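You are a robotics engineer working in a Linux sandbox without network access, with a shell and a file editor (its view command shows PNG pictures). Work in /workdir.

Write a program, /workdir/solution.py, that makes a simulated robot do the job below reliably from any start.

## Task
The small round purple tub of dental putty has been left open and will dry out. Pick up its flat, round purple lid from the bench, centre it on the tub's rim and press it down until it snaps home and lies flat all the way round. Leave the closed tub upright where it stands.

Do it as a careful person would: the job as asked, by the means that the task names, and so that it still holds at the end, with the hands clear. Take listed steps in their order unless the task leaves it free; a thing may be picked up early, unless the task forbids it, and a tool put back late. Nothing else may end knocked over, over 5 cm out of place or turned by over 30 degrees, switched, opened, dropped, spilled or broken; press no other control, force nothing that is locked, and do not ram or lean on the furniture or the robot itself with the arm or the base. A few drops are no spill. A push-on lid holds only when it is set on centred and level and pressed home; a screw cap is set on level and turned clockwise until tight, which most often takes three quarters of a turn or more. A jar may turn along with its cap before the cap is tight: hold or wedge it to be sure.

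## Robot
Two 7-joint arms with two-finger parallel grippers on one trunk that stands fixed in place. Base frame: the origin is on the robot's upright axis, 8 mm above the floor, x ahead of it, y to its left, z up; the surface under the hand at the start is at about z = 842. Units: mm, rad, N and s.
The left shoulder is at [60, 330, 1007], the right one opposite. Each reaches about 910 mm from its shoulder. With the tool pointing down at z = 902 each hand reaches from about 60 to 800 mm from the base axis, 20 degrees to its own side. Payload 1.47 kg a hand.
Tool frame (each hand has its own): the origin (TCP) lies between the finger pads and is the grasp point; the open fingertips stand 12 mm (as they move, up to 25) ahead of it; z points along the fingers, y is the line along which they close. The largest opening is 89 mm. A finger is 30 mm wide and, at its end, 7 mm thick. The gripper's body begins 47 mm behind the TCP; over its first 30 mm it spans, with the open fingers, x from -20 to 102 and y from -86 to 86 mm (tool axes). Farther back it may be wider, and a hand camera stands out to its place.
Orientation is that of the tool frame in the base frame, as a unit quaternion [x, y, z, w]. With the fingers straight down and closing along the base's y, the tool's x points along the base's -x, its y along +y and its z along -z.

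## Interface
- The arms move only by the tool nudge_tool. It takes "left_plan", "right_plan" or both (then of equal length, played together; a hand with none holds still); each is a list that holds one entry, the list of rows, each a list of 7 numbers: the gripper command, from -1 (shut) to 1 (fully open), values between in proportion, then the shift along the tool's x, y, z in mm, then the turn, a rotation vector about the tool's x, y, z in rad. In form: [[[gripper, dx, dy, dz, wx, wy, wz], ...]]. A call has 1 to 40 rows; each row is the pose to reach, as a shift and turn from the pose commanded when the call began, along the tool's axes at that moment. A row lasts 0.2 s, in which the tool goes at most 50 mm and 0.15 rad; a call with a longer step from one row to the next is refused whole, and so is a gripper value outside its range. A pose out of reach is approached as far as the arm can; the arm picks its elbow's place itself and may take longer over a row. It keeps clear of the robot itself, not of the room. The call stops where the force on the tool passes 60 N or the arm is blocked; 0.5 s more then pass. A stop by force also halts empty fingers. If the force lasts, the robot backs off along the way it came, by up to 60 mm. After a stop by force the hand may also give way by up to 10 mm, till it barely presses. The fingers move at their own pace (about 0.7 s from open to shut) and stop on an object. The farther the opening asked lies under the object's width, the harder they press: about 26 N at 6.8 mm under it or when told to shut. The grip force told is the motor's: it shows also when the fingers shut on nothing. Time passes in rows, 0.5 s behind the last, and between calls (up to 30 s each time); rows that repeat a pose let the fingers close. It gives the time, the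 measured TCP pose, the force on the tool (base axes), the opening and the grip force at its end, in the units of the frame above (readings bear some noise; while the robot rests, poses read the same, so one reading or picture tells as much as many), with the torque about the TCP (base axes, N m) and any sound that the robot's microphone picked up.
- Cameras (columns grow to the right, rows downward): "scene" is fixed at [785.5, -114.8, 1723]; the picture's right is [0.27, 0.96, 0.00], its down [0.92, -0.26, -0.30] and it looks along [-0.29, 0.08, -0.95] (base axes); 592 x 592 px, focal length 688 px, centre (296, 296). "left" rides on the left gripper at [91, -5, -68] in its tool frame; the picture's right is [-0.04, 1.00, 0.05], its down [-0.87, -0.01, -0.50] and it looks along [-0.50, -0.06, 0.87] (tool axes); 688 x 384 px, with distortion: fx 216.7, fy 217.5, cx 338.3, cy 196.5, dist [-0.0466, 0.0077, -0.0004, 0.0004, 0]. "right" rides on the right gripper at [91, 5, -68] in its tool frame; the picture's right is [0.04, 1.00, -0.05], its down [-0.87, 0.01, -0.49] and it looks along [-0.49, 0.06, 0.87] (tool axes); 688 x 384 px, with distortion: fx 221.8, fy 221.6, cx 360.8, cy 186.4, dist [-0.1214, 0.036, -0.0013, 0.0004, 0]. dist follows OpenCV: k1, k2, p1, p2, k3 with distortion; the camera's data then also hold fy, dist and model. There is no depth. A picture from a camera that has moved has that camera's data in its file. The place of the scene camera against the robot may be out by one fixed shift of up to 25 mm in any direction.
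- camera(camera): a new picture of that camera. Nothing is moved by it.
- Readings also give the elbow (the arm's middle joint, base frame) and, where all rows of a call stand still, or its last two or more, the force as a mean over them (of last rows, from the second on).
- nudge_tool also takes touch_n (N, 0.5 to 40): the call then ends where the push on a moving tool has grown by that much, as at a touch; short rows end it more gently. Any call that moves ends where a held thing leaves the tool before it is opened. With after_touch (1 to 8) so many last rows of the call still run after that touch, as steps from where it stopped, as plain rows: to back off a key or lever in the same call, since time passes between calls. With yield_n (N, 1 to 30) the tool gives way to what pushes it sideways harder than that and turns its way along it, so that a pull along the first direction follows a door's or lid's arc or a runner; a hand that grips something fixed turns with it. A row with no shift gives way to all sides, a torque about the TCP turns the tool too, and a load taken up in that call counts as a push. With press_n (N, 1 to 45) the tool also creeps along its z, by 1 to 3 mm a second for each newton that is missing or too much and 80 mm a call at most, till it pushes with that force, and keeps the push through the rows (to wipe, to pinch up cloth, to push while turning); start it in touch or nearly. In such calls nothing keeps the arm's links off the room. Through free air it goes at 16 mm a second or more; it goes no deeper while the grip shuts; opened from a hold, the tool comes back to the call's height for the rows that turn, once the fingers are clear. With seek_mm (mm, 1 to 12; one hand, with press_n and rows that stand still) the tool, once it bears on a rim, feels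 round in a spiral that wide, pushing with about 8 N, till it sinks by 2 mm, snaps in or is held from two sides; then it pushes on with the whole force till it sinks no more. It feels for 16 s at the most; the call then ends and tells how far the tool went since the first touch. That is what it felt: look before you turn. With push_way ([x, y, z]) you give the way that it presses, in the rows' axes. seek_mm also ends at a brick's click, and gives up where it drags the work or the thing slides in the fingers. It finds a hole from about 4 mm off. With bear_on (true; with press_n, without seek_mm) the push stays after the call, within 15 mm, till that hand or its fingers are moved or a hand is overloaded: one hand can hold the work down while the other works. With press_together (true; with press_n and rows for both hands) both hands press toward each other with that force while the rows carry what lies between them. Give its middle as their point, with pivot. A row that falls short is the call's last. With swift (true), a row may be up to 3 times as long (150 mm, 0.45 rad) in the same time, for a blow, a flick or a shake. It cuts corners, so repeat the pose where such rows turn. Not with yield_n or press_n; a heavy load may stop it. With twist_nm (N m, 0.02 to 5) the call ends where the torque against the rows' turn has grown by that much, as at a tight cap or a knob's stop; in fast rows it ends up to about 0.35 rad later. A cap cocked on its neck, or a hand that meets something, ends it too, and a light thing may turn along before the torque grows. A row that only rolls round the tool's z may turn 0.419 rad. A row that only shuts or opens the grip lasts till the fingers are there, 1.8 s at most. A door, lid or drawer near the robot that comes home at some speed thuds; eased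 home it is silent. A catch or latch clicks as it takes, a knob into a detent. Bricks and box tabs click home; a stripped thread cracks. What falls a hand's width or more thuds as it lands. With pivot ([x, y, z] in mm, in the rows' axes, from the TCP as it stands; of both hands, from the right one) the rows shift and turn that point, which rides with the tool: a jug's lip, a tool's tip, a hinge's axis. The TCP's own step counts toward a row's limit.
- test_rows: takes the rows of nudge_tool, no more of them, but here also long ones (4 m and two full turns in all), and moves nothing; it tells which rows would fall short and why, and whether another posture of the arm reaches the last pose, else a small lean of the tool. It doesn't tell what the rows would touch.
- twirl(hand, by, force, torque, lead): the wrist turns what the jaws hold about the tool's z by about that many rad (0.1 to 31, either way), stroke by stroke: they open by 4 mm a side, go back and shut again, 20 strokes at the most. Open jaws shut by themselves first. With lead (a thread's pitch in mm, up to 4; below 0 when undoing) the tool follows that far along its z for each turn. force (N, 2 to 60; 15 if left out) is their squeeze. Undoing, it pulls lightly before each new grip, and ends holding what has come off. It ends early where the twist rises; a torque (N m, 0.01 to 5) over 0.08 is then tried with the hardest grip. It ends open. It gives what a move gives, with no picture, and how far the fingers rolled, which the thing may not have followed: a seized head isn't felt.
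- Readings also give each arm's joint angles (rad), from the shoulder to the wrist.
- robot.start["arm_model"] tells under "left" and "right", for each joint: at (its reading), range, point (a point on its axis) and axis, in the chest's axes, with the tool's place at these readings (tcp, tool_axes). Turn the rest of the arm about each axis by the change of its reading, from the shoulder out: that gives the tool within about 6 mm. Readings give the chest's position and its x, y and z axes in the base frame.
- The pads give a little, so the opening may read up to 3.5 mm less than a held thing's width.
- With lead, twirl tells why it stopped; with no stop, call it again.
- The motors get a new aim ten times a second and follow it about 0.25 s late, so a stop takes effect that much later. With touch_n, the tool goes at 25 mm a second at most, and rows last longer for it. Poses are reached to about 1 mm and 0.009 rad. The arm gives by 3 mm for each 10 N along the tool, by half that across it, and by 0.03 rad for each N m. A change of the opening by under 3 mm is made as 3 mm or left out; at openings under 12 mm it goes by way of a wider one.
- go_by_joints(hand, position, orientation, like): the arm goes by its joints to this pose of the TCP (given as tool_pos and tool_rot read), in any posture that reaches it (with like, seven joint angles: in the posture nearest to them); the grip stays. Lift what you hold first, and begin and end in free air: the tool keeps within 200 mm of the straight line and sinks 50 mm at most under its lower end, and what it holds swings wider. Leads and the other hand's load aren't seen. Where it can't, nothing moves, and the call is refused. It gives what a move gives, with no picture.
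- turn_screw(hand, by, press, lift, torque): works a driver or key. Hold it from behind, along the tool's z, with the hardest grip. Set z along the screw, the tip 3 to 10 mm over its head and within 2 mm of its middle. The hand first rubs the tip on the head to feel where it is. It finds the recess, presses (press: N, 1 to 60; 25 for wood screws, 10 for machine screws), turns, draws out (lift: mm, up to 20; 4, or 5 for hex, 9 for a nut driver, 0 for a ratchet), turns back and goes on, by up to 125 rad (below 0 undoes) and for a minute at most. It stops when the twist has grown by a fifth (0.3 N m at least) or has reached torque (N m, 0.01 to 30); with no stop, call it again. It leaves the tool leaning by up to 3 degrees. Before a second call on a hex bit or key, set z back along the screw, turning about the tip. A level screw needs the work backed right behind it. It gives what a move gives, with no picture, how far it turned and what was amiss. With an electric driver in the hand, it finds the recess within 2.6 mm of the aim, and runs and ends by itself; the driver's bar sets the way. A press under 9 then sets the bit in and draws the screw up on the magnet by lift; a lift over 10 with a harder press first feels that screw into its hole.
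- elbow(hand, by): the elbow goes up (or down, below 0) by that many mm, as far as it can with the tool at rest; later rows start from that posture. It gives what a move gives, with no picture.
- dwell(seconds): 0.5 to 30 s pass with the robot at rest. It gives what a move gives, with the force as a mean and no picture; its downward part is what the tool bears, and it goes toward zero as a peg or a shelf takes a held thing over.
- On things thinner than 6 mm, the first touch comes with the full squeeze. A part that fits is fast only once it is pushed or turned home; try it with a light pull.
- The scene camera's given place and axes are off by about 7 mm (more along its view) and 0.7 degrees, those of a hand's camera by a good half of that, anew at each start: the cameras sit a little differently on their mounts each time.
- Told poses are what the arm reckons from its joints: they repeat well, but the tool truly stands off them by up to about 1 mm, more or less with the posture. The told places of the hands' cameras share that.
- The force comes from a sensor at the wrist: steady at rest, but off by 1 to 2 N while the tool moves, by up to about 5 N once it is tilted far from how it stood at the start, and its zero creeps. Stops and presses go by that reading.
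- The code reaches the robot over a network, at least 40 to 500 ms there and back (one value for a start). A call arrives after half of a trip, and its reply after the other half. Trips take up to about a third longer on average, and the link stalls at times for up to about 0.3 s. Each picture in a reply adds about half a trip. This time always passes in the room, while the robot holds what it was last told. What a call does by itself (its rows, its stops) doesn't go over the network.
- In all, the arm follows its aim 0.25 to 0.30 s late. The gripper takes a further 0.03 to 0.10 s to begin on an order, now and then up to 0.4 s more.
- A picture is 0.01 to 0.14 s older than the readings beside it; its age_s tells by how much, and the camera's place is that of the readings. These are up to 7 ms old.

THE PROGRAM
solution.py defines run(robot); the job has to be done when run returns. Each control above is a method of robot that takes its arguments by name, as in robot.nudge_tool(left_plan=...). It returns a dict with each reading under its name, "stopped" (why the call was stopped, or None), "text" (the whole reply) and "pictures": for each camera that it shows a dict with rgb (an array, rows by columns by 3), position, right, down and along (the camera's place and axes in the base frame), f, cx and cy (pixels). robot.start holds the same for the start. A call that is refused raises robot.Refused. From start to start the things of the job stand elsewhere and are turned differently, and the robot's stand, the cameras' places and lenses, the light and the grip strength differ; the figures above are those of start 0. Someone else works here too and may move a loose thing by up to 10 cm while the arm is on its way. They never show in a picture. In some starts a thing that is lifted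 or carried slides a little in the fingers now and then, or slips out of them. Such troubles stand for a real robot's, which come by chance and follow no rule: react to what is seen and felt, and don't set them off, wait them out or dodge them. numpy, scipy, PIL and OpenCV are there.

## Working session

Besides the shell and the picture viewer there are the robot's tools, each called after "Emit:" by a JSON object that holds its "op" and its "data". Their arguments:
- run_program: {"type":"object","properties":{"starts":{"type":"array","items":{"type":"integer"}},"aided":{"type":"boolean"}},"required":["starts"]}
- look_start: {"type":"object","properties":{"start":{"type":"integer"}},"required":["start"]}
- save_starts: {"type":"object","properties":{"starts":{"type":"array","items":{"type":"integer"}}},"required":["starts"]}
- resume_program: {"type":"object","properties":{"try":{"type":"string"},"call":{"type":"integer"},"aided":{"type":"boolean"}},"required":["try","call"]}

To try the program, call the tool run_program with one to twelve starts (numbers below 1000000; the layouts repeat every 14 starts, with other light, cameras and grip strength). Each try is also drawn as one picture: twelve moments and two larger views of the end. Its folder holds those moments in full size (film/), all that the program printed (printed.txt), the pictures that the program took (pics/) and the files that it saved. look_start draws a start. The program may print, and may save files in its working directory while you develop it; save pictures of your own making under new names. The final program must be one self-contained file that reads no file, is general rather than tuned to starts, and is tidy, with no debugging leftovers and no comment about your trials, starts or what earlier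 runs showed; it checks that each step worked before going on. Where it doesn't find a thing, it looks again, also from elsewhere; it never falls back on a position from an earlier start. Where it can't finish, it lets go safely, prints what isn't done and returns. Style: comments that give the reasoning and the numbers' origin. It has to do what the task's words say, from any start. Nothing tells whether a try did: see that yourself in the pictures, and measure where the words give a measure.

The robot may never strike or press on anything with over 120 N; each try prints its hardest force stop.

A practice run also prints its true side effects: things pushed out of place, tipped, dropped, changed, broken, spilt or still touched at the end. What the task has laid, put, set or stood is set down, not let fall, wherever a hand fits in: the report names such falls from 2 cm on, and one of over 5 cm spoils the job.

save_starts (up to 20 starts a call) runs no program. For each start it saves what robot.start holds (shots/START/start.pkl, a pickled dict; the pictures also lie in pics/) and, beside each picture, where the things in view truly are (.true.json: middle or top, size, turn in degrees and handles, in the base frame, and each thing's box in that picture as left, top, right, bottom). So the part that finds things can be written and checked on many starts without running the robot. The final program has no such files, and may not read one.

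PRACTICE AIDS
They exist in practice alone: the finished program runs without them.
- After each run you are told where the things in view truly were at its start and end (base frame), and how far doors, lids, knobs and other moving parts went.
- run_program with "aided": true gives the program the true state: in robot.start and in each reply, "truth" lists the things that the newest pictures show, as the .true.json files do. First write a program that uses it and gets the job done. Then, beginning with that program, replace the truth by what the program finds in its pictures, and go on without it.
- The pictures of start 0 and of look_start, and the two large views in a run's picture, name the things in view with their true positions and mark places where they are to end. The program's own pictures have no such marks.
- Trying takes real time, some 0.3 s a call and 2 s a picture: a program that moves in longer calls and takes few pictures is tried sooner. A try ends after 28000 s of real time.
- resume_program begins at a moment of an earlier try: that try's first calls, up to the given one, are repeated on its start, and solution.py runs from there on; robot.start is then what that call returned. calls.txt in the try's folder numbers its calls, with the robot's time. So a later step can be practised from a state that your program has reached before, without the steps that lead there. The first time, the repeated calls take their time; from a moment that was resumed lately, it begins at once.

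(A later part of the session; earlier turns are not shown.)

Emit:
{"op": "run_program", "data": {"starts": [1,3,8,10,14,16], "aided": true}}

```text
start 1: the program ran to its end; ended at 25 s after 17 calls; force stops 0; side effects: none; picture: runs/010_start1/film.png
truly, at the start (base frame, mm): putty tub middle [645.0, 144.0, 874.0], turned -19.0 degrees; end lamp lower arm middle [580.0, -135.0, 1136.0], turned to 0.0 degrees (shut -30.0, open 30.0); end lamp swivel middle [551.0, -158.0, 904.0], turned to 0.0 degrees (shut -70.0, open 70.0); syringe screw plunger middle [670.0, 407.0, 952.0], turned to 0.0 degrees (shut 0.0, open 360.0); syringe screw plunger middle [663.0, 441.0, 952.0], turned to 0.0 degrees (shut 0.0, open 360.0); dentine syringe middle [670.0, 407.0, 899.0], turned 108.0 degrees; syringe screw plunger middle [708.0, 415.0, 952.0], turned to 0.0 degrees (shut 0.0, open 360.0); syringe screw plunger middle [683.0, 444.0, 952.0], turned to 0.0 degrees (shut 0.0, open 360.0); dentine syringe middle [663.0, 441.0, 899.0], turned 104.0 degrees; syringe screw plunger middle [702.0, 448.0, 952.0], turned to 0.0 degrees (shut 0.0, open 360.0); syringe screw plunger middle [727.0, 419.0, 952.0], turned to 0.0 degrees (shut 0.0, open 360.0); dentine syringe middle [708.0, 415.0, 899.0], turned 106.0 degrees; dentine syringe middle [683.0, 444.0, 899.0], turned 91.0 degrees; dentine syringe rack middle [695.0, 430.0, 891.0], turned 101.0 degrees; syringe cap middle [663.0, 441.0, 870.0], turned 104.0 degrees; end lamp upper arm middle [726.0, -20.0, 1359.0], turned to 0.0 degrees (shut -35.0, open 35.0)
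truly, at the end (base frame, mm): putty tub middle [645.0, 144.0, 874.0], turned -19.0 degrees; putty tub lid middle [748.0, 10.0, 861.0], turned 117.0 degrees; loose tip cap middle [816.0, 31.0, 863.0], turned -169.0 degrees; stain pot lid middle [841.0, -21.0, 878.0], turned 133.0 degrees; stain pot middle [841.0, -21.0, 865.0], turned 133.0 degrees; loose tip cap middle [886.0, -7.0, 863.0], turned -142.0 degrees; dappen dish middle [873.0, 103.0, 865.0], turned 88.0 degrees; loupe case lid middle [954.0, 3.0, 898.0], turned to -0.0 degrees (shut 0.0, open 105.0); loupe case middle [954.0, 3.0, 873.0], turned 110.0 degrees; dappen dish middle [904.0, 158.0, 865.0], turned 125.0 degrees; gauze swab middle [924.0, -113.0, 862.0], its own corners [[947.0, -152.0, 861.0], [951.0, -92.0, 861.0], [903.0, -74.0, 861.0], [899.0, -136.0, 861.0]], 100% lying open; hook explorer middle [877.0, 200.0, 861.0], turned -27.0 degrees; felt polishing pad middle [825.0, 238.0, 864.0], turned 136.0 degrees; pocket probe middle [937.0, 159.0, 861.0], turned -54.0 degrees; end lamp swivel middle [551.0, -158.0, 904.0], turned to 0.0 degrees (shut -70.0, open 70.0); gum model middle [975.0, 137.0, 868.0], turned -31.0 degrees
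truly, parts that move: end lamp lower arm turns from -30 (shut) to 30 (open) degrees: 0 at the start, 0 to 0 on the way, 0 at the end; end lamp swivel turns from -70 (shut) to 70 (open) degrees: 0 at the start, 0 to 0 on the way, 0 at the end; syringe screw plunger turns from 0 (shut) to 360 (open) degrees: 0 at the start, 0 to 0 on the way, 0 at the end; syringe screw plunger turns from 0 (shut) to 360 (open) degrees: 0 at the start, 0 to 0 on the way, 0 at the end; syringe screw plunger turns from 0 (shut) to 360 (open) degrees: 0 at the start, 0 to 0 on the way, 0 at the end; syringe screw plunger turns from 0 (shut) to 360 (open) degrees: 0 at the start, 0 to 0 on the way, 0 at the end; syringe screw plunger turns from 0 (shut) to 360 (open) degrees: 0 at the start, 0 to 0 on the way, 0 at the end; syringe screw plunger turns from 0 (shut) to 360 (open) degrees: 0 at the start, 0 to 0 on the way, 0 at the end
[-0.604, -0.742, 1.281, 2.316, 0.243, 0.391, 0.651]
[-0.393, -0.443, 1.101, 2.3, -0.468, 0.429, 1.171]

start 3: the program ran to its end; ended at 26 s after 17 calls; force stops 0; side effects: none; picture: runs/010_start3/film.png
truly, at the start (base frame, mm): putty tub middle [744.0, 98.0, 858.0], turned 49.0 degrees; end lamp lower arm middle [566.0, -275.0, 1120.0], turned to 0.0 degrees (shut -30.0, open 30.0); end lamp swivel middle [535.0, -296.0, 888.0], turned to 0.0 degrees (shut -70.0, open 70.0); syringe screw plunger middle [696.0, 259.0, 936.0], turned to 0.0 degrees (shut 0.0, open 360.0); syringe screw plunger middle [692.0, 293.0, 936.0], turned to 0.0 degrees (shut 0.0, open 360.0); dentine syringe middle [696.0, 259.0, 883.0], turned 104.0 degrees; syringe screw plunger middle [711.0, 295.0, 936.0], turned to 0.0 degrees (shut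 0.0, open 360.0); dentine syringe middle [692.0, 293.0, 883.0], turned 100.0 degrees; syringe screw plunger middle [673.0, 398.0, 936.0], turned to -0.0 degrees (shut 0.0, open 360.0); teaching lamp lower arm middle [602.0, 519.0, 1104.0], turned to 0.0 degrees (shut -30.0, open 30.0); syringe screw plunger middle [735.0, 264.0, 936.0], turned to 0.0 degrees (shut 0.0, open 360.0); syringe screw plunger middle [730.0, 298.0, 936.0], turned to 0.0 degrees (shut 0.0, open 360.0); teaching lamp swivel middle [548.0, 497.0, 888.0], turned to -0.0 degrees (shut -70.0, open 70.0); dentine syringe middle [711.0, 295.0, 883.0], turned 87.0 degrees; syringe screw plunger middle [669.0, 432.0, 936.0], turned to -0.0 degrees (shut 0.0, open 360.0); syringe screw plunger middle [692.0, 400.0, 936.0], turned to -0.0 degrees (shut 0.0, open 360.0)
truly, at the end (base frame, mm): putty tub middle [744.0, 98.0, 858.0], turned 49.0 degrees; putty tub lid middle [759.0, -127.0, 845.0], turned 100.0 degrees; loose tip cap middle [819.0, -74.0, 847.0], turned -104.0 degrees; stain pot lid middle [833.0, -185.0, 862.0], turned 139.0 degrees; stain pot middle [833.0, -185.0, 849.0], turned 139.0 degrees; dappen dish middle [818.0, -28.0, 849.0], turned 39.0 degrees; loose tip cap middle [864.0, -222.0, 847.0], turned -90.0 degrees; dappen dish middle [897.0, -63.0, 849.0], turned 76.0 degrees; loupe case lid middle [949.0, -165.0, 880.0], turned to -0.0 degrees (shut 0.0, open 105.0); loupe case middle [949.0, -164.0, 856.0], turned 106.0 degrees; hook explorer middle [888.0, 37.0, 845.0], turned -31.0 degrees; gauze swab middle [911.0, -278.0, 846.0], its own corners [[931.0, -318.0, 845.0], [939.0, -259.0, 845.0], [892.0, -238.0, 845.0], [884.0, -299.0, 845.0]], 100% lying open; pocket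 probe middle [944.0, -8.0, 845.0], turned -58.0 degrees; felt polishing pad middle [835.0, 95.0, 848.0], turned 59.0 degrees; gum model middle [983.0, -26.0, 852.0], turned -21.0 degrees; gauze swab middle [930.0, 54.0, 847.0], its own corners [[966.0, 34.0, 845.0], [946.0, 81.0, 845.0], [896.0, 74.0, 849.0], [915.0, 28.0, 845.0]], 100% lying open
truly, parts that move: end lamp lower arm turns from -30 (shut) to 30 (open) degrees: 0 at the start, 0 to 0 on the way, 0 at the end; end lamp swivel turns from -70 (shut) to 70 (open) degrees: 0 at the start, 0 to 0 on the way, 0 at the end; syringe screw plunger turns from 0 (shut) to 360 (open) degrees: 0 at the start, 0 to 0 on the way, 0 at the end; syringe screw plunger turns from 0 (shut) to 360 (open) degrees: 0 at the start, 0 to 0 on the way, 0 at the end; syringe screw plunger turns from 0 (shut) to 360 (open) degrees: 0 at the start, 0 to 0 on the way, 0 at the end; syringe screw plunger turns from 0 (shut) to 360 (open) degrees: -0 at the start, -0 to -0 on the way, -0 at the end; teaching lamp lower arm turns from -30 (shut) to 30 (open) degrees: 0 at the start, 0 to 0 on the way, 0 at the end; syringe screw plunger turns from 0 (shut) to 360 (open) degrees: 0 at the start, 0 to 0 on the way, 0 at the end
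[-0.536, -0.613, 1.225, 2.323, -0.068, 0.374, 0.881]
[-0.524, -0.583, 1.21, 2.313, -0.141, 0.386, 0.934]

start 8: the program ran to its end; ended at 29 s after 17 calls; force stops 0; side effects: none; picture: runs/010_start8/film.png
truly, at the start (base frame, mm): putty tub middle [794.0, 158.0, 868.0], turned -71.0 degrees; end lamp lower arm middle [609.0, -283.0, 1129.0], turned to 0.0 degrees (shut -30.0, open 30.0); syringe screw plunger middle [698.0, 260.0, 945.0], turned to 0.0 degrees (shut 0.0, open 360.0); syringe screw plunger middle [691.0, 293.0, 945.0], turned to 0.0 degrees (shut 0.0, open 360.0); syringe screw plunger middle [710.0, 297.0, 945.0], turned to 0.0 degrees (shut 0.0, open 360.0); syringe screw plunger middle [664.0, 396.0, 945.0], turned to -0.0 degrees (shut 0.0, open 360.0); dentine syringe middle [698.0, 260.0, 892.0], turned 108.0 degrees; dentine syringe middle [691.0, 293.0, 892.0], turned 104.0 degrees; teaching lamp lower arm middle [583.0, 512.0, 1114.0], turned to 0.0 degrees (shut -30.0, open 30.0); teaching lamp swivel middle [532.0, 486.0, 897.0], turned to -0.0 degrees (shut -70.0, open 70.0); syringe screw plunger middle [657.0, 430.0, 945.0], turned to -0.0 degrees (shut 0.0, open 360.0); syringe screw plunger middle [736.0, 268.0, 945.0], turned to 0.0 degrees (shut 0.0, open 360.0); syringe screw plunger middle [683.0, 400.0, 945.0], turned to -0.0 degrees (shut 0.0, open 360.0); syringe screw plunger middle [729.0, 301.0, 945.0], turned to 0.0 degrees (shut 0.0, open 360.0); dentine syringe middle [710.0, 297.0, 892.0], turned 91.0 degrees; enamel syringe middle [664.0, 396.0, 892.0], turned 112.0 degrees
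truly, at the end (base frame, mm): putty tub middle [794.0, 158.0, 868.0], turned -71.0 degrees; putty tub lid middle [772.0, -127.0, 855.0], turned 82.0 degrees; loose tip cap middle [841.0, -129.0, 857.0], turned -142.0 degrees; stain pot lid middle [877.0, -166.0, 871.0], turned 84.0 degrees; stain pot middle [877.0, -166.0, 859.0], turned 84.0 degrees; dappen dish middle [880.0, -45.0, 859.0], turned 92.0 degrees; loose tip cap middle [904.0, -198.0, 856.0], turned -81.0 degrees; loupe case lid middle [983.0, -144.0, 891.0], turned to -0.0 degrees (shut 0.0, open 105.0); dappen dish middle [927.0, 14.0, 859.0], turned 126.0 degrees; loupe case middle [983.0, -143.0, 866.0], turned 110.0 degrees; hook explorer middle [906.0, 53.0, 855.0], turned -27.0 degrees; gauze swab middle [953.0, -260.0, 856.0], its own corners [[976.0, -298.0, 854.0], [980.0, -238.0, 855.0], [932.0, -221.0, 854.0], [928.0, -282.0, 854.0]], 100% lying open; pocket probe middle [965.0, 12.0, 854.0], turned -54.0 degrees; gum model middle [986.0, -14.0, 861.0], turned -19.0 degrees; end lamp swivel middle [580.0, -306.0, 897.0], turned to 0.0 degrees (shut -70.0, open 70.0); felt polishing pad middle [868.0, 123.0, 858.0], turned 93.0 degrees
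truly, parts that move: end lamp lower arm turns from -30 (shut) to 30 (open) degrees: 0 at the start, 0 to 0 on the way, 0 at the end; syringe screw plunger turns from 0 (shut) to 360 (open) degrees: 0 at the start, 0 to 0 on the way, 0 at the end; syringe screw plunger turns from 0 (shut) to 360 (open) degrees: 0 at the start, 0 to 0 on the way, 0 at the end; syringe screw plunger turns from 0 (shut) to 360 (open) degrees: 0 at the start, 0 to 0 on the way, 0 at the end; syringe screw plunger turns from 0 (shut) to 360 (open) degrees: -0 at the start, -0 to -0 on the way, -0 at the end; teaching lamp lower arm turns from -30 (shut) to 30 (open) degrees: 0 at the start, 0 to 0 on the way, 0 at the end; teaching lamp swivel turns from -70 (shut) to 70 (open) degrees: -0 at the start, -0 to -0 on the way, -0 at the end; syringe screw plunger turns from 0 (shut) to 360 (open) degrees: -0 at the start, -0 to -0 on the way, -0 at the end
[-0.593, -0.731, 1.278, 2.321, 0.222, 0.391, 0.667]
[-0.288, -0.361, 1.016, 2.288, -0.642, 0.469, 1.292]

start 10: the program ran to its end; ended at 26 s after 17 calls; force stops 0; side effects: none; picture: runs/010_start10/film.png
truly, at the start (base frame, mm): putty tub middle [691.0, 109.0, 858.0], turned 29.0 degrees; end lamp lower arm middle [614.0, -260.0, 1120.0], turned to 0.0 degrees (shut -30.0, open 30.0); end lamp swivel middle [585.0, -283.0, 888.0], turned to 0.0 degrees (shut -70.0, open 70.0); syringe screw plunger middle [710.0, 281.0, 936.0], turned to 0.0 degrees (shut 0.0, open 360.0); syringe screw plunger middle [704.0, 314.0, 936.0], turned to 0.0 degrees (shut 0.0, open 360.0); teaching lamp lower arm middle [600.0, 534.0, 1104.0], turned to 0.0 degrees (shut -30.0, open 30.0)
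truly, at the end (base frame, mm): putty tub middle [691.0, 109.0, 858.0], turned 29.0 degrees; putty tub lid middle [780.0, -112.0, 845.0], turned 143.0 degrees; stain pot lid middle [875.0, -142.0, 862.0], turned 83.0 degrees; loose tip cap middle [862.0, -63.0, 847.0], turned -149.0 degrees; stain pot middle [875.0, -142.0, 849.0], turned 83.0 degrees; loose tip cap middle [921.0, -144.0, 847.0], turned -145.0 degrees; dappen dish middle [895.0, -15.0, 849.0], turned 117.0 degrees; loupe case lid middle [990.0, -126.0, 883.0], turned to -0.0 degrees (shut 0.0, open 105.0); loupe case middle [990.0, -126.0, 857.0], turned 110.0 degrees; hook explorer middle [915.0, 71.0, 845.0], turned -28.0 degrees; dappen dish middle [944.0, 39.0, 849.0], turned 139.0 degrees; gauze swab middle [959.0, -242.0, 846.0], its own corners [[981.0, -281.0, 845.0], [986.0, -221.0, 845.0], [937.0, -203.0, 845.0], [933.0, -264.0, 845.0]], 100% lying open; pocket probe middle [974.0, 29.0, 845.0], turned -54.0 degrees; end lamp swivel middle [585.0, -283.0, 888.0], turned to 0.0 degrees (shut -70.0, open 70.0); felt polishing pad middle [837.0, 135.0, 848.0], turned 88.0 degrees; diamond bur middle [931.0, -323.0, 866.0], turned 99.0 degrees
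truly, parts that move: end lamp lower arm turns from -30 (shut) to 30 (open) degrees: 0 at the start, 0 to 0 on the way, 0 at the end; end lamp swivel turns from -70 (shut) to 70 (open) degrees: 0 at the start, 0 to 0 on the way, 0 at the end; syringe screw plunger turns from 0 (shut) to 360 (open) degrees: 0 at the start, 0 to 0 on the way, 0 at the end; syringe screw plunger turns from 0 (shut) to 360 (open) degrees: 0 at the start, 0 to 0 on the way, 0 at the end; teaching lamp lower arm turns from -30 (shut) to 30 (open) degrees: 0 at the start, 0 to 0 on the way, 0 at the end; teaching lamp swivel turns from -70 (shut) to 70 (open) degrees: -0 at the start, -0 to -0 on the way, -0 at the end; syringe screw plunger turns from 0 (shut) to 360 (open) degrees: -0 at the start, -0 to -0 on the way, -0 at the end; syringe screw plunger turns from 0 (shut) to 360 (open) degrees: -0 at the start, -0 to -0 on the way, -0 at the end
[-0.529, -0.602, 1.222, 2.321, -0.099, 0.386, 0.904]
[-0.543, -0.625, 1.23, 2.323, -0.042, 0.377, 0.859]

start 14: the program ran to its end; ended at 26 s after 13 calls; force stops 0; side effects: none; picture: runs/010_start14/film.png
truly, at the start (base frame, mm): putty tub middle [818.0, 36.0, 858.0], turned -164.0 degrees; end lamp lower arm middle [572.0, -333.0, 1119.0], turned to 0.0 degrees (shut -30.0, open 30.0); end lamp swivel middle [539.0, -352.0, 887.0], turned to 0.0 degrees (shut -70.0, open 70.0); syringe screw plunger middle [733.0, 192.0, 935.0], turned to 0.0 degrees (shut 0.0, open 360.0); syringe screw plunger middle [731.0, 226.0, 935.0], turned to 0.0 degrees (shut 0.0, open 360.0); dentine syringe middle [733.0, 192.0, 882.0], turned 101.0 degrees; syringe screw plunger middle [750.0, 227.0, 935.0], turned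 to 0.0 degrees (shut 0.0, open 360.0); dentine syringe middle [731.0, 226.0, 882.0], turned 97.0 degrees; syringe screw plunger middle [718.0, 332.0, 935.0], turned to -0.0 degrees (shut 0.0, open 360.0); syringe screw plunger middle [772.0, 195.0, 935.0], turned to 0.0 degrees (shut 0.0, open 360.0); syringe screw plunger middle [770.0, 229.0, 935.0], turned to 0.0 degrees (shut 0.0, open 360.0); dentine syringe middle [750.0, 227.0, 882.0], turned 84.0 degrees; end lamp upper arm middle [731.0, -238.0, 1343.0], turned to 0.0 degrees (shut -35.0, open 35.0); syringe screw plunger middle [738.0, 333.0, 935.0], turned to -0.0 degrees (shut 0.0, open 360.0); dentine syringe rack middle [761.0, 211.0, 874.0], turned 94.0 degrees; syringe screw plunger middle [716.0, 366.0, 935.0], turned to -0.0 degrees (shut 0.0, open 360.0)
truly, at the end (base frame, mm): putty tub middle [818.0, 36.0, 858.0], turned -164.0 degrees; felt polishing pad middle [881.0, 14.0, 847.0], turned 72.0 degrees; dentine syringe middle [733.0, 192.0, 882.0], turned 101.0 degrees; syringe screw plunger middle [733.0, 192.0, 935.0], turned to 0.0 degrees (shut 0.0, open 360.0); dentine syringe middle [772.0, 195.0, 882.0], turned 99.0 degrees; syringe screw plunger middle [772.0, 195.0, 935.0], turned to 0.0 degrees (shut 0.0, open 360.0); dappen dish middle [844.0, -83.0, 849.0], turned 100.0 degrees; dentine syringe middle [791.0, 196.0, 882.0], turned 86.0 degrees; syringe screw plunger middle [791.0, 196.0, 935.0], turned to 0.0 degrees (shut 0.0, open 360.0); syringe cap middle [733.0, 192.0, 853.0], turned 101.0 degrees; syringe cap middle [772.0, 195.0, 853.0], turned 99.0 degrees; syringe cap middle [791.0, 196.0, 853.0], turned 86.0 degrees; dentine syringe rack middle [761.0, 211.0, 874.0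], turned 94.0 degrees; hook explorer middle [911.0, -41.0, 845.0], turned -35.0 degrees; dentine syringe middle [750.0, 227.0, 882.0], turned 84.0 degrees; dentine syringe middle [731.0, 226.0, 882.0], turned 97.0 degrees
truly, parts that move: end lamp lower arm turns from -30 (shut) to 30 (open) degrees: 0 at the start, 0 to 0 on the way, 0 at the end; end lamp swivel turns from -70 (shut) to 70 (open) degrees: 0 at the start, 0 to 0 on the way, 0 at the end; syringe screw plunger turns from 0 (shut) to 360 (open) degrees: 0 at the start, 0 to 0 on the way, 0 at the end; syringe screw plunger turns from 0 (shut) to 360 (open) degrees: 0 at the start, 0 to 0 on the way, 0 at the end; syringe screw plunger turns from 0 (shut) to 360 (open) degrees: 0 at the start, 0 to 0 on the way, 0 at the end; syringe screw plunger turns from 0 (shut) to 360 (open) degrees: -0 at the start, -0 to -0 on the way, -0 at the end; syringe screw plunger turns from 0 (shut) to 360 (open) degrees: 0 at the start, 0 to 0 on the way, 0 at the end; syringe screw plunger turns from 0 (shut) to 360 (open) degrees: 0 at the start, 0 to 0 on the way, 0 at the end
[-0.387, -0.436, 1.096, 2.302, -0.48, 0.431, 1.171]
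[-0.421, -0.463, 1.124, 2.304, -0.433, 0.417, 1.141]

start 16: the program ran to its end; ended at 25 s after 17 calls; force stops 0; side effects: none; picture: runs/010_start16/film.png
truly, at the start (base frame, mm): putty tub middle [719.0, 108.0, 868.0], turned 20.0 degrees; end lamp lower arm middle [564.0, -260.0, 1129.0], turned to 0.0 degrees (shut -30.0, open 30.0); end lamp swivel middle [531.0, -278.0, 897.0], turned to 0.0 degrees (shut -70.0, open 70.0); syringe screw plunger middle [746.0, 259.0, 946.0], turned to 0.0 degrees (shut 0.0, open 360.0); syringe screw plunger middle [745.0, 293.0, 946.0], turned to 0.0 degrees (shut 0.0, open 360.0); putty tub lid middle [770.0, -148.0, 855.0], turned 111.0 degrees; syringe screw plunger middle [765.0, 293.0, 946.0], turned to 0.0 degrees (shut 0.0, open 360.0); dentine syringe middle [746.0, 259.0, 892.0], turned 98.0 degrees; end lamp upper arm middle [727.0, -171.0, 1353.0], turned to 0.0 degrees (shut -35.0, open 35.0); teaching lamp lower arm middle [678.0, 527.0, 1114.0], turned to 0.0 degrees (shut -30.0, open 30.0); syringe screw plunger middle [785.0, 260.0, 946.0], turned to 0.0 degrees (shut 0.0, open 360.0); dentine syringe middle [745.0, 293.0, 892.0], turned 94.0 degrees; syringe screw plunger middle [737.0, 399.0, 946.0], turned to -0.0 degrees (shut 0.0, open 360.0); syringe screw plunger middle [784.0, 294.0, 946.0], turned to 0.0 degrees (shut 0.0, open 360.0); dentine syringe middle [765.0, 293.0, 892.0], turned 81.0 degrees; syringe screw plunger middle [805.0, 260.0, 946.0], turned to 0.0 degrees (shut 0.0, open 360.0)
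truly, at the end (base frame, mm): putty tub middle [719.0, 108.0, 868.0], turned 20.0 degrees; putty tub lid middle [770.0, -148.0, 855.0], turned 111.0 degrees; loose tip cap middle [851.0, -114.0, 857.0], turned 174.0 degrees; stain pot lid middle [857.0, -202.0, 871.0], turned 53.0 degrees; stain pot middle [857.0, -202.0, 859.0], turned 53.0 degrees; dappen dish middle [858.0, -67.0, 859.0], turned 84.0 degrees; loose tip cap middle [852.0, -255.0, 856.0], turned -149.0 degrees; dappen dish middle [933.0, -66.0, 859.0], turned 62.0 degrees; loupe case lid middle [956.0, -188.0, 890.0], turned to -0.0 degrees (shut 0.0, open 105.0); loupe case middle [956.0, -188.0, 866.0], turned 100.0 degrees; gauze swab middle [907.0, -297.0, 856.0], its own corners [[923.0, -339.0, 855.0], [937.0, -281.0, 855.0], [892.0, -256.0, 855.0], [878.0, -315.0, 855.0]], 100% lying open; hook explorer middle [915.0, 19.0, 855.0], turned -37.0 degrees; pocket probe middle [966.0, -32.0, 854.0], turned -64.0 degrees; diamond bur middle [870.0, -373.0, 873.0], turned 89.0 degrees; diamond bur middle [881.0, -373.0, 873.0], turned 89.0 degrees; diamond bur middle [891.0, -373.0, 873.0], turned 89.0 degrees
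truly, parts that move: end lamp lower arm turns from -30 (shut) to 30 (open) degrees: 0 at the start, 0 to 0 on the way, 0 at the end; end lamp swivel turns from -70 (shut) to 70 (open) degrees: 0 at the start, 0 to 0 on the way, 0 at the end; syringe screw plunger turns from 0 (shut) to 360 (open) degrees: 0 at the start, 0 to 0 on the way, 0 at the end; syringe screw plunger turns from 0 (shut) to 360 (open) degrees: 0 at the start, 0 to 0 on the way, 0 at the end; syringe screw plunger turns from 0 (shut) to 360 (open) degrees: 0 at the start, 0 to 0 on the way, 0 at the end; end lamp upper arm turns from -35 (shut) to 35 (open) degrees: 0 at the start, 0 to 0 on the way, 0 at the end; teaching lamp lower arm turns from -30 (shut) to 30 (open) degrees: 0 at the start, 0 to 0 on the way, 0 at the end; syringe screw plunger turns from 0 (shut) to 360 (open) degrees: 0 at the start, 0 to 0 on the way, 0 at the end
[-0.389, -0.442, 1.1, 2.3, -0.463, 0.431, 1.162]
[-0.288, -0.368, 1.018, 2.288, -0.604, 0.471, 1.264]
```

```bash
cd /workdir && ls && ls dev runs && cat dev/kin.py dev/lib.py dev/vis.py dev/e7.py
```

```text
dev
pics
runs
shots
solution.py
start0
dev:
crops.png
e1.py
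e2.py
e3.py
e4.py
e5.py
e6.py
e7.py
f.png
fitk.py
kin.py
lib.py
m0.png
m1.png
m2.png
vis.py

runs:
002_start4
003_start4
004_start4
005_start12
006_start4
007_start4
008_start3
008_start9
010_start1
010_start10
010_start14
010_start16
010_start3
010_start8
import numpy as np
from scipy.spatial.transform import Rotation as Rot
from scipy.optimize import least_squares
def tool_rot(heading, tilt):
    h=np.array([np.cos(heading),np.sin(heading),0.]); up=np.array([0,0,1.])
    z=np.sin(tilt)*h-np.cos(tilt)*up; x=np.cos(tilt)*h+np.sin(tilt)*up
    return np.column_stack([x,np.cross(z,x),z])
class Arm:
    def __init__(s,start,hand):
        m=start['arm_model'][hand]; C=np.array(start['chest axes']).T; c=np.array(start['chest position'])
        s.at=np.array(m['at']); s.rng=np.array(m['range'])
        s.pt=np.array(m['point'])@C.T+c; s.ax=np.array(m['axis'])@C.T; s.ax/=np.linalg.norm(s.ax,axis=1)[:,None]
        s.tcp=C@np.array(m['tcp'])+c; s.R=C@np.array(m['tool_axes']).T
        s.K=[np.array([[0,-a[2],a[1]],[a[2],0,-a[0]],[-a[1],a[0],0]]) for a in s.ax]
    def fk(s,q):
        R=np.eye(3);t=np.zeros(3);P=[];A=[]
        for i in range(7):
            P.append(R@s.pt[i]+t);A.append(R@s.ax[i]);d=q[i]-s.at[i]
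            r=np.eye(3)+np.sin(d)*s.K[i]+(1-np.cos(d))*s.K[i]@s.K[i]
            t=t+R@(s.pt[i]-r@s.pt[i]);R=R@r
        return R@s.tcp+t,R@s.R,np.array(P),np.array(A)
    def ik(s,p,R,q0,n=100):
        q=np.array(q0,float)
        for _ in range(n):
            pp,RR,P,A=s.fk(q)
            e=np.r_[p-pp,300*Rot.from_matrix(R@RR.T).as_rotvec()]
            if np.linalg.norm(e)<.1:break
            J=np.vstack([np.cross(A,pp-P).T,300*A.T])
            dq=J.T@np.linalg.solve(J@J.T+100*np.eye(6),e)
            q=np.clip(q+dq*min(1,.2/np.abs(dq).max()),s.rng[:,0],s.rng[:,1])
        return q,np.linalg.norm(e)
import pickle
np.set_printoptions(precision=2,suppress=True,linewidth=200)
class Bot:
    def __init__(s,robot):
        s.r=robot; s.now=robot.start; s.grip={'left':1.,'right':1.}; s.n=0
    def pose(s,h): return np.array(s.now[h+'_tool_pos']),Rot.from_quat(s.now[h+'_tool_rot']).as_matrix()
    def rows(s,h,rows,**k):
        s.now=s.r.nudge_tool(**{h+'_plan':[[list(map(float,r)) for r in rows]]},**k); s.log(h); return s.now
    def log(s,h):
        n=s.now
        print(h,'t',n['clock'],n[h+'_tool_pos'],n[h+'_tool_rot'],'F',n[h+'_wrist_force'],n[h+'_torque'],'op',n[h+'_opening'],n[h+'_grasp_force'],'stop',str(n['stopped'])[:60])
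        ex=[l for l in n['text'].split('\n') if not l.startswith(('left_','right_','chest','clock','right joints','left joints','stops so','stopped in'))]
        if ex: print('    ',ex)
    def move(s,h,p,R,grip=None,step=40,ang=.12,hold=0,**k):
        if grip is not None: s.grip[h]=grip
        p0,R0=s.pose(h); d=R0.T@(np.array(p)-p0); w=Rot.from_matrix(R0.T@R).as_rotvec()
        n=int(max(1,np.ceil(np.linalg.norm(d)/step),np.ceil(np.linalg.norm(w)/ang)))
        return s.rows(h,[[s.grip[h],*(d*min(1,i/n)),*(w*min(1,i/n))] for i in range(1,n+1+hold)],**k)
    def roll(s,h,a):
        n=int(np.ceil(abs(a)/.4)); return s.rows(h,[[s.grip[h],0,0,0,0,0,a*i/n] for i in range(1,n+1)])
    def cam(s,c,name):
        r=s.r.camera(camera=c); d=dict(s.now); d.update(r)
        pickle.dump(d,open(f'{name}.pkl','wb'))
        s.truth(r); return r
    def truth(s,r):
        t=r.get('truth')
        if t is None: return
        t=t['things'] if isinstance(t,dict) else t
        for o in t:
            if 'putty' in o['name']:
                print('   TRUE',o['name'],o['centre'],o['tilt'],o['yaw'],o['foot_top_z']); setattr(s,'lid' if 'lid' in o['name'] else 'tub',np.array(o['centre']))
def tip(o): return 12+np.sqrt(55**2-(35.5-(89-o)/2)**2)-42
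def corner(o): return np.array([-15,0,tip(o)])
def g(o): return o/44.5-1
UP=np.array([0,0,1.])
def way(b,h,K=np.array([1500,1500,1000,1000,1000,800,800.])):
    a=Arm(b.r.start,h); pp,RR,P,A=a.fk(b.now[h+'_joint angles']); pp=pp+RR@corner(0)
    J=np.cross(A,pp-P).T/1000; C=J@np.diag(1/K)@J.T*1000
    print('C',C.round(3).tolist(),'q',b.now[h+'_joint angles'],'W',np.linalg.norm(P[4]-P[0]))
    return C@-UP
import numpy as np, cv2, pickle
from scipy.spatial.transform import Rotation as Rot
def project(p,P):
    d=np.asarray(P,float)-p['position']; z=d@p['along']; x=d@p['right']/z; y=d@p['down']/z
    if 'dist' in p:
        k1,k2,p1,p2,k3=p['dist']; r=x*x+y*y; s=1+k1*r+k2*r*r+k3*r**3
        x,y=x*s+2*p1*x*y+p2*(r+2*x*x), y*s+p1*(r+2*y*y)+2*p2*x*y
    return np.stack([p['cx']+p['f']*x,p['cy']+p.get('fy',p['f'])*y],-1)
def run(robot):
    b=Bot(robot); import io,contextlib
    def log(h):
        ex=[l for l in b.now['text'].split('\n') if not l.startswith(('left_','right_','chest','clock','right joints','left joints','stops so'))]
        if ex: print(ex)
    b.log=log; tr=b.truth
    def truth(r):
        with contextlib.redirect_stdout(io.StringIO()): tr(r)
    b.truth=truth; b.truth(robot.start)
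    for h,s in (('right',-1),('left',1)): b.move(h,[300,400*s,1100],tool_rot(np.pi,0),grip=g(64))
    for h,s in (('right',-1),('left',1)):
        b.roll(h,np.pi*np.sign(b.now[h+'_joint angles'][6])*s)
        b.move(h,[480,0,1050],tool_rot(0,np.radians(50))); b.cam(h,h+'_gate'); print(b.now[h+'_joint angles'])
        if h=='left':
            R=tool_rot(0,np.radians(45))
            for k in (95,60):
                b.move(h,b.tub+[-k,0,26]-R@corner(54),R); b.cam(h,f'tub{k}')
            hd=np.arctan2(b.lid[1]-330,b.lid[0]-60) if hasattr(b,'lid') else None
            if hd and np.hypot(b.lid[1]-330,b.lid[0]-60)<865:
                R=tool_rot(hd,np.radians(45)); fw=np.array([np.cos(hd),np.sin(hd),0])
                b.move(h,b.lid-60*fw+UP*60-R@corner(54),R); b.cam(h,'lidA')
                b.move(h,b.lid+UP*40-R@corner(54),R); b.cam(h,'lidB')
        else: b.move(h,[300,400*s,1100],tool_rot(0,0))
```

```bash
cd /workdir && cat > dev/mont.py <<'E'
import sys,pickle,numpy as np,cv2
def load(f):
    d=pickle.load(open(f,'rb')); return d
def mont(ims,cols,out):
    h=max(i.shape[0] for i in ims);w=max(i.shape[1] for i in ims)
    rows=(len(ims)+cols-1)//cols
    M=np.zeros((rows*h,cols*w,3),np.uint8)
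    for k,i in enumerate(ims): M[k//cols*h:k//cols*h+i.shape[0],k%cols*w:k%cols*w+i.shape[1]]=i
    cv2.imwrite(out,M[...,::-1])
if __name__=='__main__':
    ims=[]
    for f in sys.argv[3:]:
        d=load(f)
        for p in d['pictures'].values(): ims.append(np.asarray(p['rgb']))
    mont(ims,int(sys.argv[2]),sys.argv[1])
E
python dev/mont.py dev/m0.png 2 runs/010_start8/{right_gate,left_gate,tub95,tub60,lidA,lidB}.pkl; python dev/mont.py dev/m1.png 2 runs/010_start{1,3,10,14,16}/left_gate.pkl runs/010_start1/tub60.pkl; python - <<'E'
import pickle
d=pickle.load(open('/workdir/runs/010_start8/lidB.pkl','rb'))
for k,v in d.items():
    if k=='pictures':
        for c,p in v.items(): print(c,{a:b for a,b in p.items() if a!='rgb'})
    elif k=='truth': print(v)
    else: print(k,str(v)[:200])
E
```

```text
stopped None
text taken
clock 28.3
left_tool_pos [767.4, -124.9, 921.1]
left_tool_rot [0.887, -0.261, 0.365, 0.108]
left_wrist_force [-0.1, -0.1, -0.8]
left_torque [0.0, -0.06, 0.03]
left_opening 64.0
left_grasp_force 0.0
left_joint angles [0.099, 1.232, 1.026, 0.958, -1.354, 0.641, 0.548]
left_elbow [339.0, 256.9, 1079.1]
right_tool_pos [300.0, -400.6, 1099.3]
right_tool_rot [1.0, 0.0, 0.001, 0.001]
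right_wrist_force [-0.2, 0.3, 0.1]
right_torque [-0.04, -0.02, 0.0]
right_opening 64.0
right_grasp_force 0.0
right_joint angles [-0.227, -0.768, -0.035, 2.297, -0.024, 1.609, -0.251]
right_elbow [-102.1, -294.9, 1254.1]
left joints allow a turn about the tool's z of [3.491, -2.443]
chest position [0.1, -0.0, 1007.0]
chest axes [[1.0, -0.0001, 0.0], [0.0001, 1.0, 0.0], [0.0, 0.0, 1.0]]
[{'name': 'putty tub', 'centre': [794.0, 158.0, 868.0], 'size': [52.0, 52.0, 32.0], 'yaw': -71.0, 'tilt': 0, 'foot_top_z': [852.0, 884.0]}, {'name': 'putty tub lid', 'centre': [772.0, -127.0, 855.0], 'size': [54.0, 54.0, 6.0], 'yaw': 82.0, 'tilt': 0, 'foot_top_z': [852.0, 858.0]}, {'name': 'loose tip cap', 'centre': [841.0, -129.0, 857.0], 'size': [10.0, 10.0, 22.0], 'yaw': -142.0, 'tilt': 90, 'foot_top_z': [850.0, 863.0]}, {'name': 'stain pot lid', 'centre': [877.0, -166.0, 871.0], 'size': [26.0, 26.0, 10.0], 'yaw': 84.0, 'tilt': 0, 'foot_top_z': [866.0, 876.0]}, {'name': 'stain pot', 'centre': [877.0, -166.0, 859.0], 'size': [26.0, 26.0, 14.0], 'yaw': 84.0, 'tilt': 0, 'foot_top_z': [852.0, 866.0]}, {'name': 'dappen dish', 'centre': [880.0, -45.0, 859.0], 'size': [24.0, 24.0, 14.0], 'yaw': 92.0, 'tilt': 0, 'foot_top_z': [852.0, 866.0]}, {'name': 'loose tip cap', 'centre': [904.0, -198.0, 856.0], 'size': [9.0, 9.0, 24.0], 'yaw': -81.0, 'tilt': 90, 'foot_top_z': [851.0, 862.0]}, {'name': 'loupe case lid', 'centre': [983.0, -144.0, 891.0], 'handles': [[1017.0, -130.0, 887.0]], 'moves': 'turns', 'axis': [0.35, -0.94, 0.0], 'pivot': [949.0, -156.0, 881.0], 'now': -0.0, 'shut_open': [0.0, 105.0]}, {'name': 'dappen dish', 'centre': [927.0, 14.0, 859.0], 'size': [24.0, 24.0, 14.0], 'yaw': 126.0, 'tilt': 0, 'foot_top_z': [852.0, 866.0]}, {'name': 'loupe case', 'centre': [983.0, -143.0, 866.0], 'size':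 [146.0, 73.0, 29.0], 'yaw': 110.0, 'tilt': 0, 'foot_top_z': [852.0, 881.0]}, {'name': 'hook explorer', 'centre': [906.0, 53.0, 855.0], 'size': [8.0, 6.0, 108.0], 'yaw': -27.0, 'tilt': 90, 'foot_top_z': [852.0, 858.0]}, {'name': 'gauze swab', 'centre': [953.0, -260.0, 856.0], 'corners': [[928.0, -282.0, 854.0], [976.0, -298.0, 854.0], [980.0, -238.0, 855.0], [932.0, -221.0, 854.0]], 'top_z': 859.0, 'own_corners': [[976.0, -298.0, 854.0], [980.0, -238.0, 855.0], [932.0, -221.0, 854.0], [928.0, -282.0, 854.0]], 'lies_open': 1.0}, {'name': 'pocket probe', 'centre': [965.0, 12.0, 854.0], 'size': [8.0, 5.0, 122.0], 'yaw': -54.0, 'tilt': 90, 'foot_top_z': [852.0, 857.0]}, {'name': 'gum model', 'centre': [986.0, -14.0, 861.0], 'size': [57.0, 49.0, 19.0], 'yaw': -19.0, 'tilt': 0, 'foot_top_z': [852.0, 871.0]}, {'name': 'end lamp swivel', 'centre': [580.0, -306.0, 897.0], 'moves': 'turns', 'axis': [0.0, 0.0, 1.0], 'pivot': [580.0, -306.0, 852.0], 'now': 0.0, 'shut_open': [-70.0, 70.0]}, {'name': 'felt polishing pad', 'centre': [868.0, 123.0, 858.0], 'size': [37.0, 37.0, 12.0], 'yaw': 93.0, 'tilt': 0, 'foot_top_z': [852.0, 864.0]}]
left {'position': array([ 782.9, -131. , 1023.5]), 'right': array([-0.5701, -0.8211, -0.029 ]), 'down': array([-0.8067,  0.5661, -0.1694]), 'along': array([ 0.1556, -0.0732, -0.9851]), 'f': 234.2, 'cx': 332.6, 'cy': 200.7, 'fy': 235.0, 'dist': array([-0.1117,  0.0432,  0.0014,  0.0021,  0.    ]), 'model': 'radial', 'age_s': 0.035}
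taken 
```

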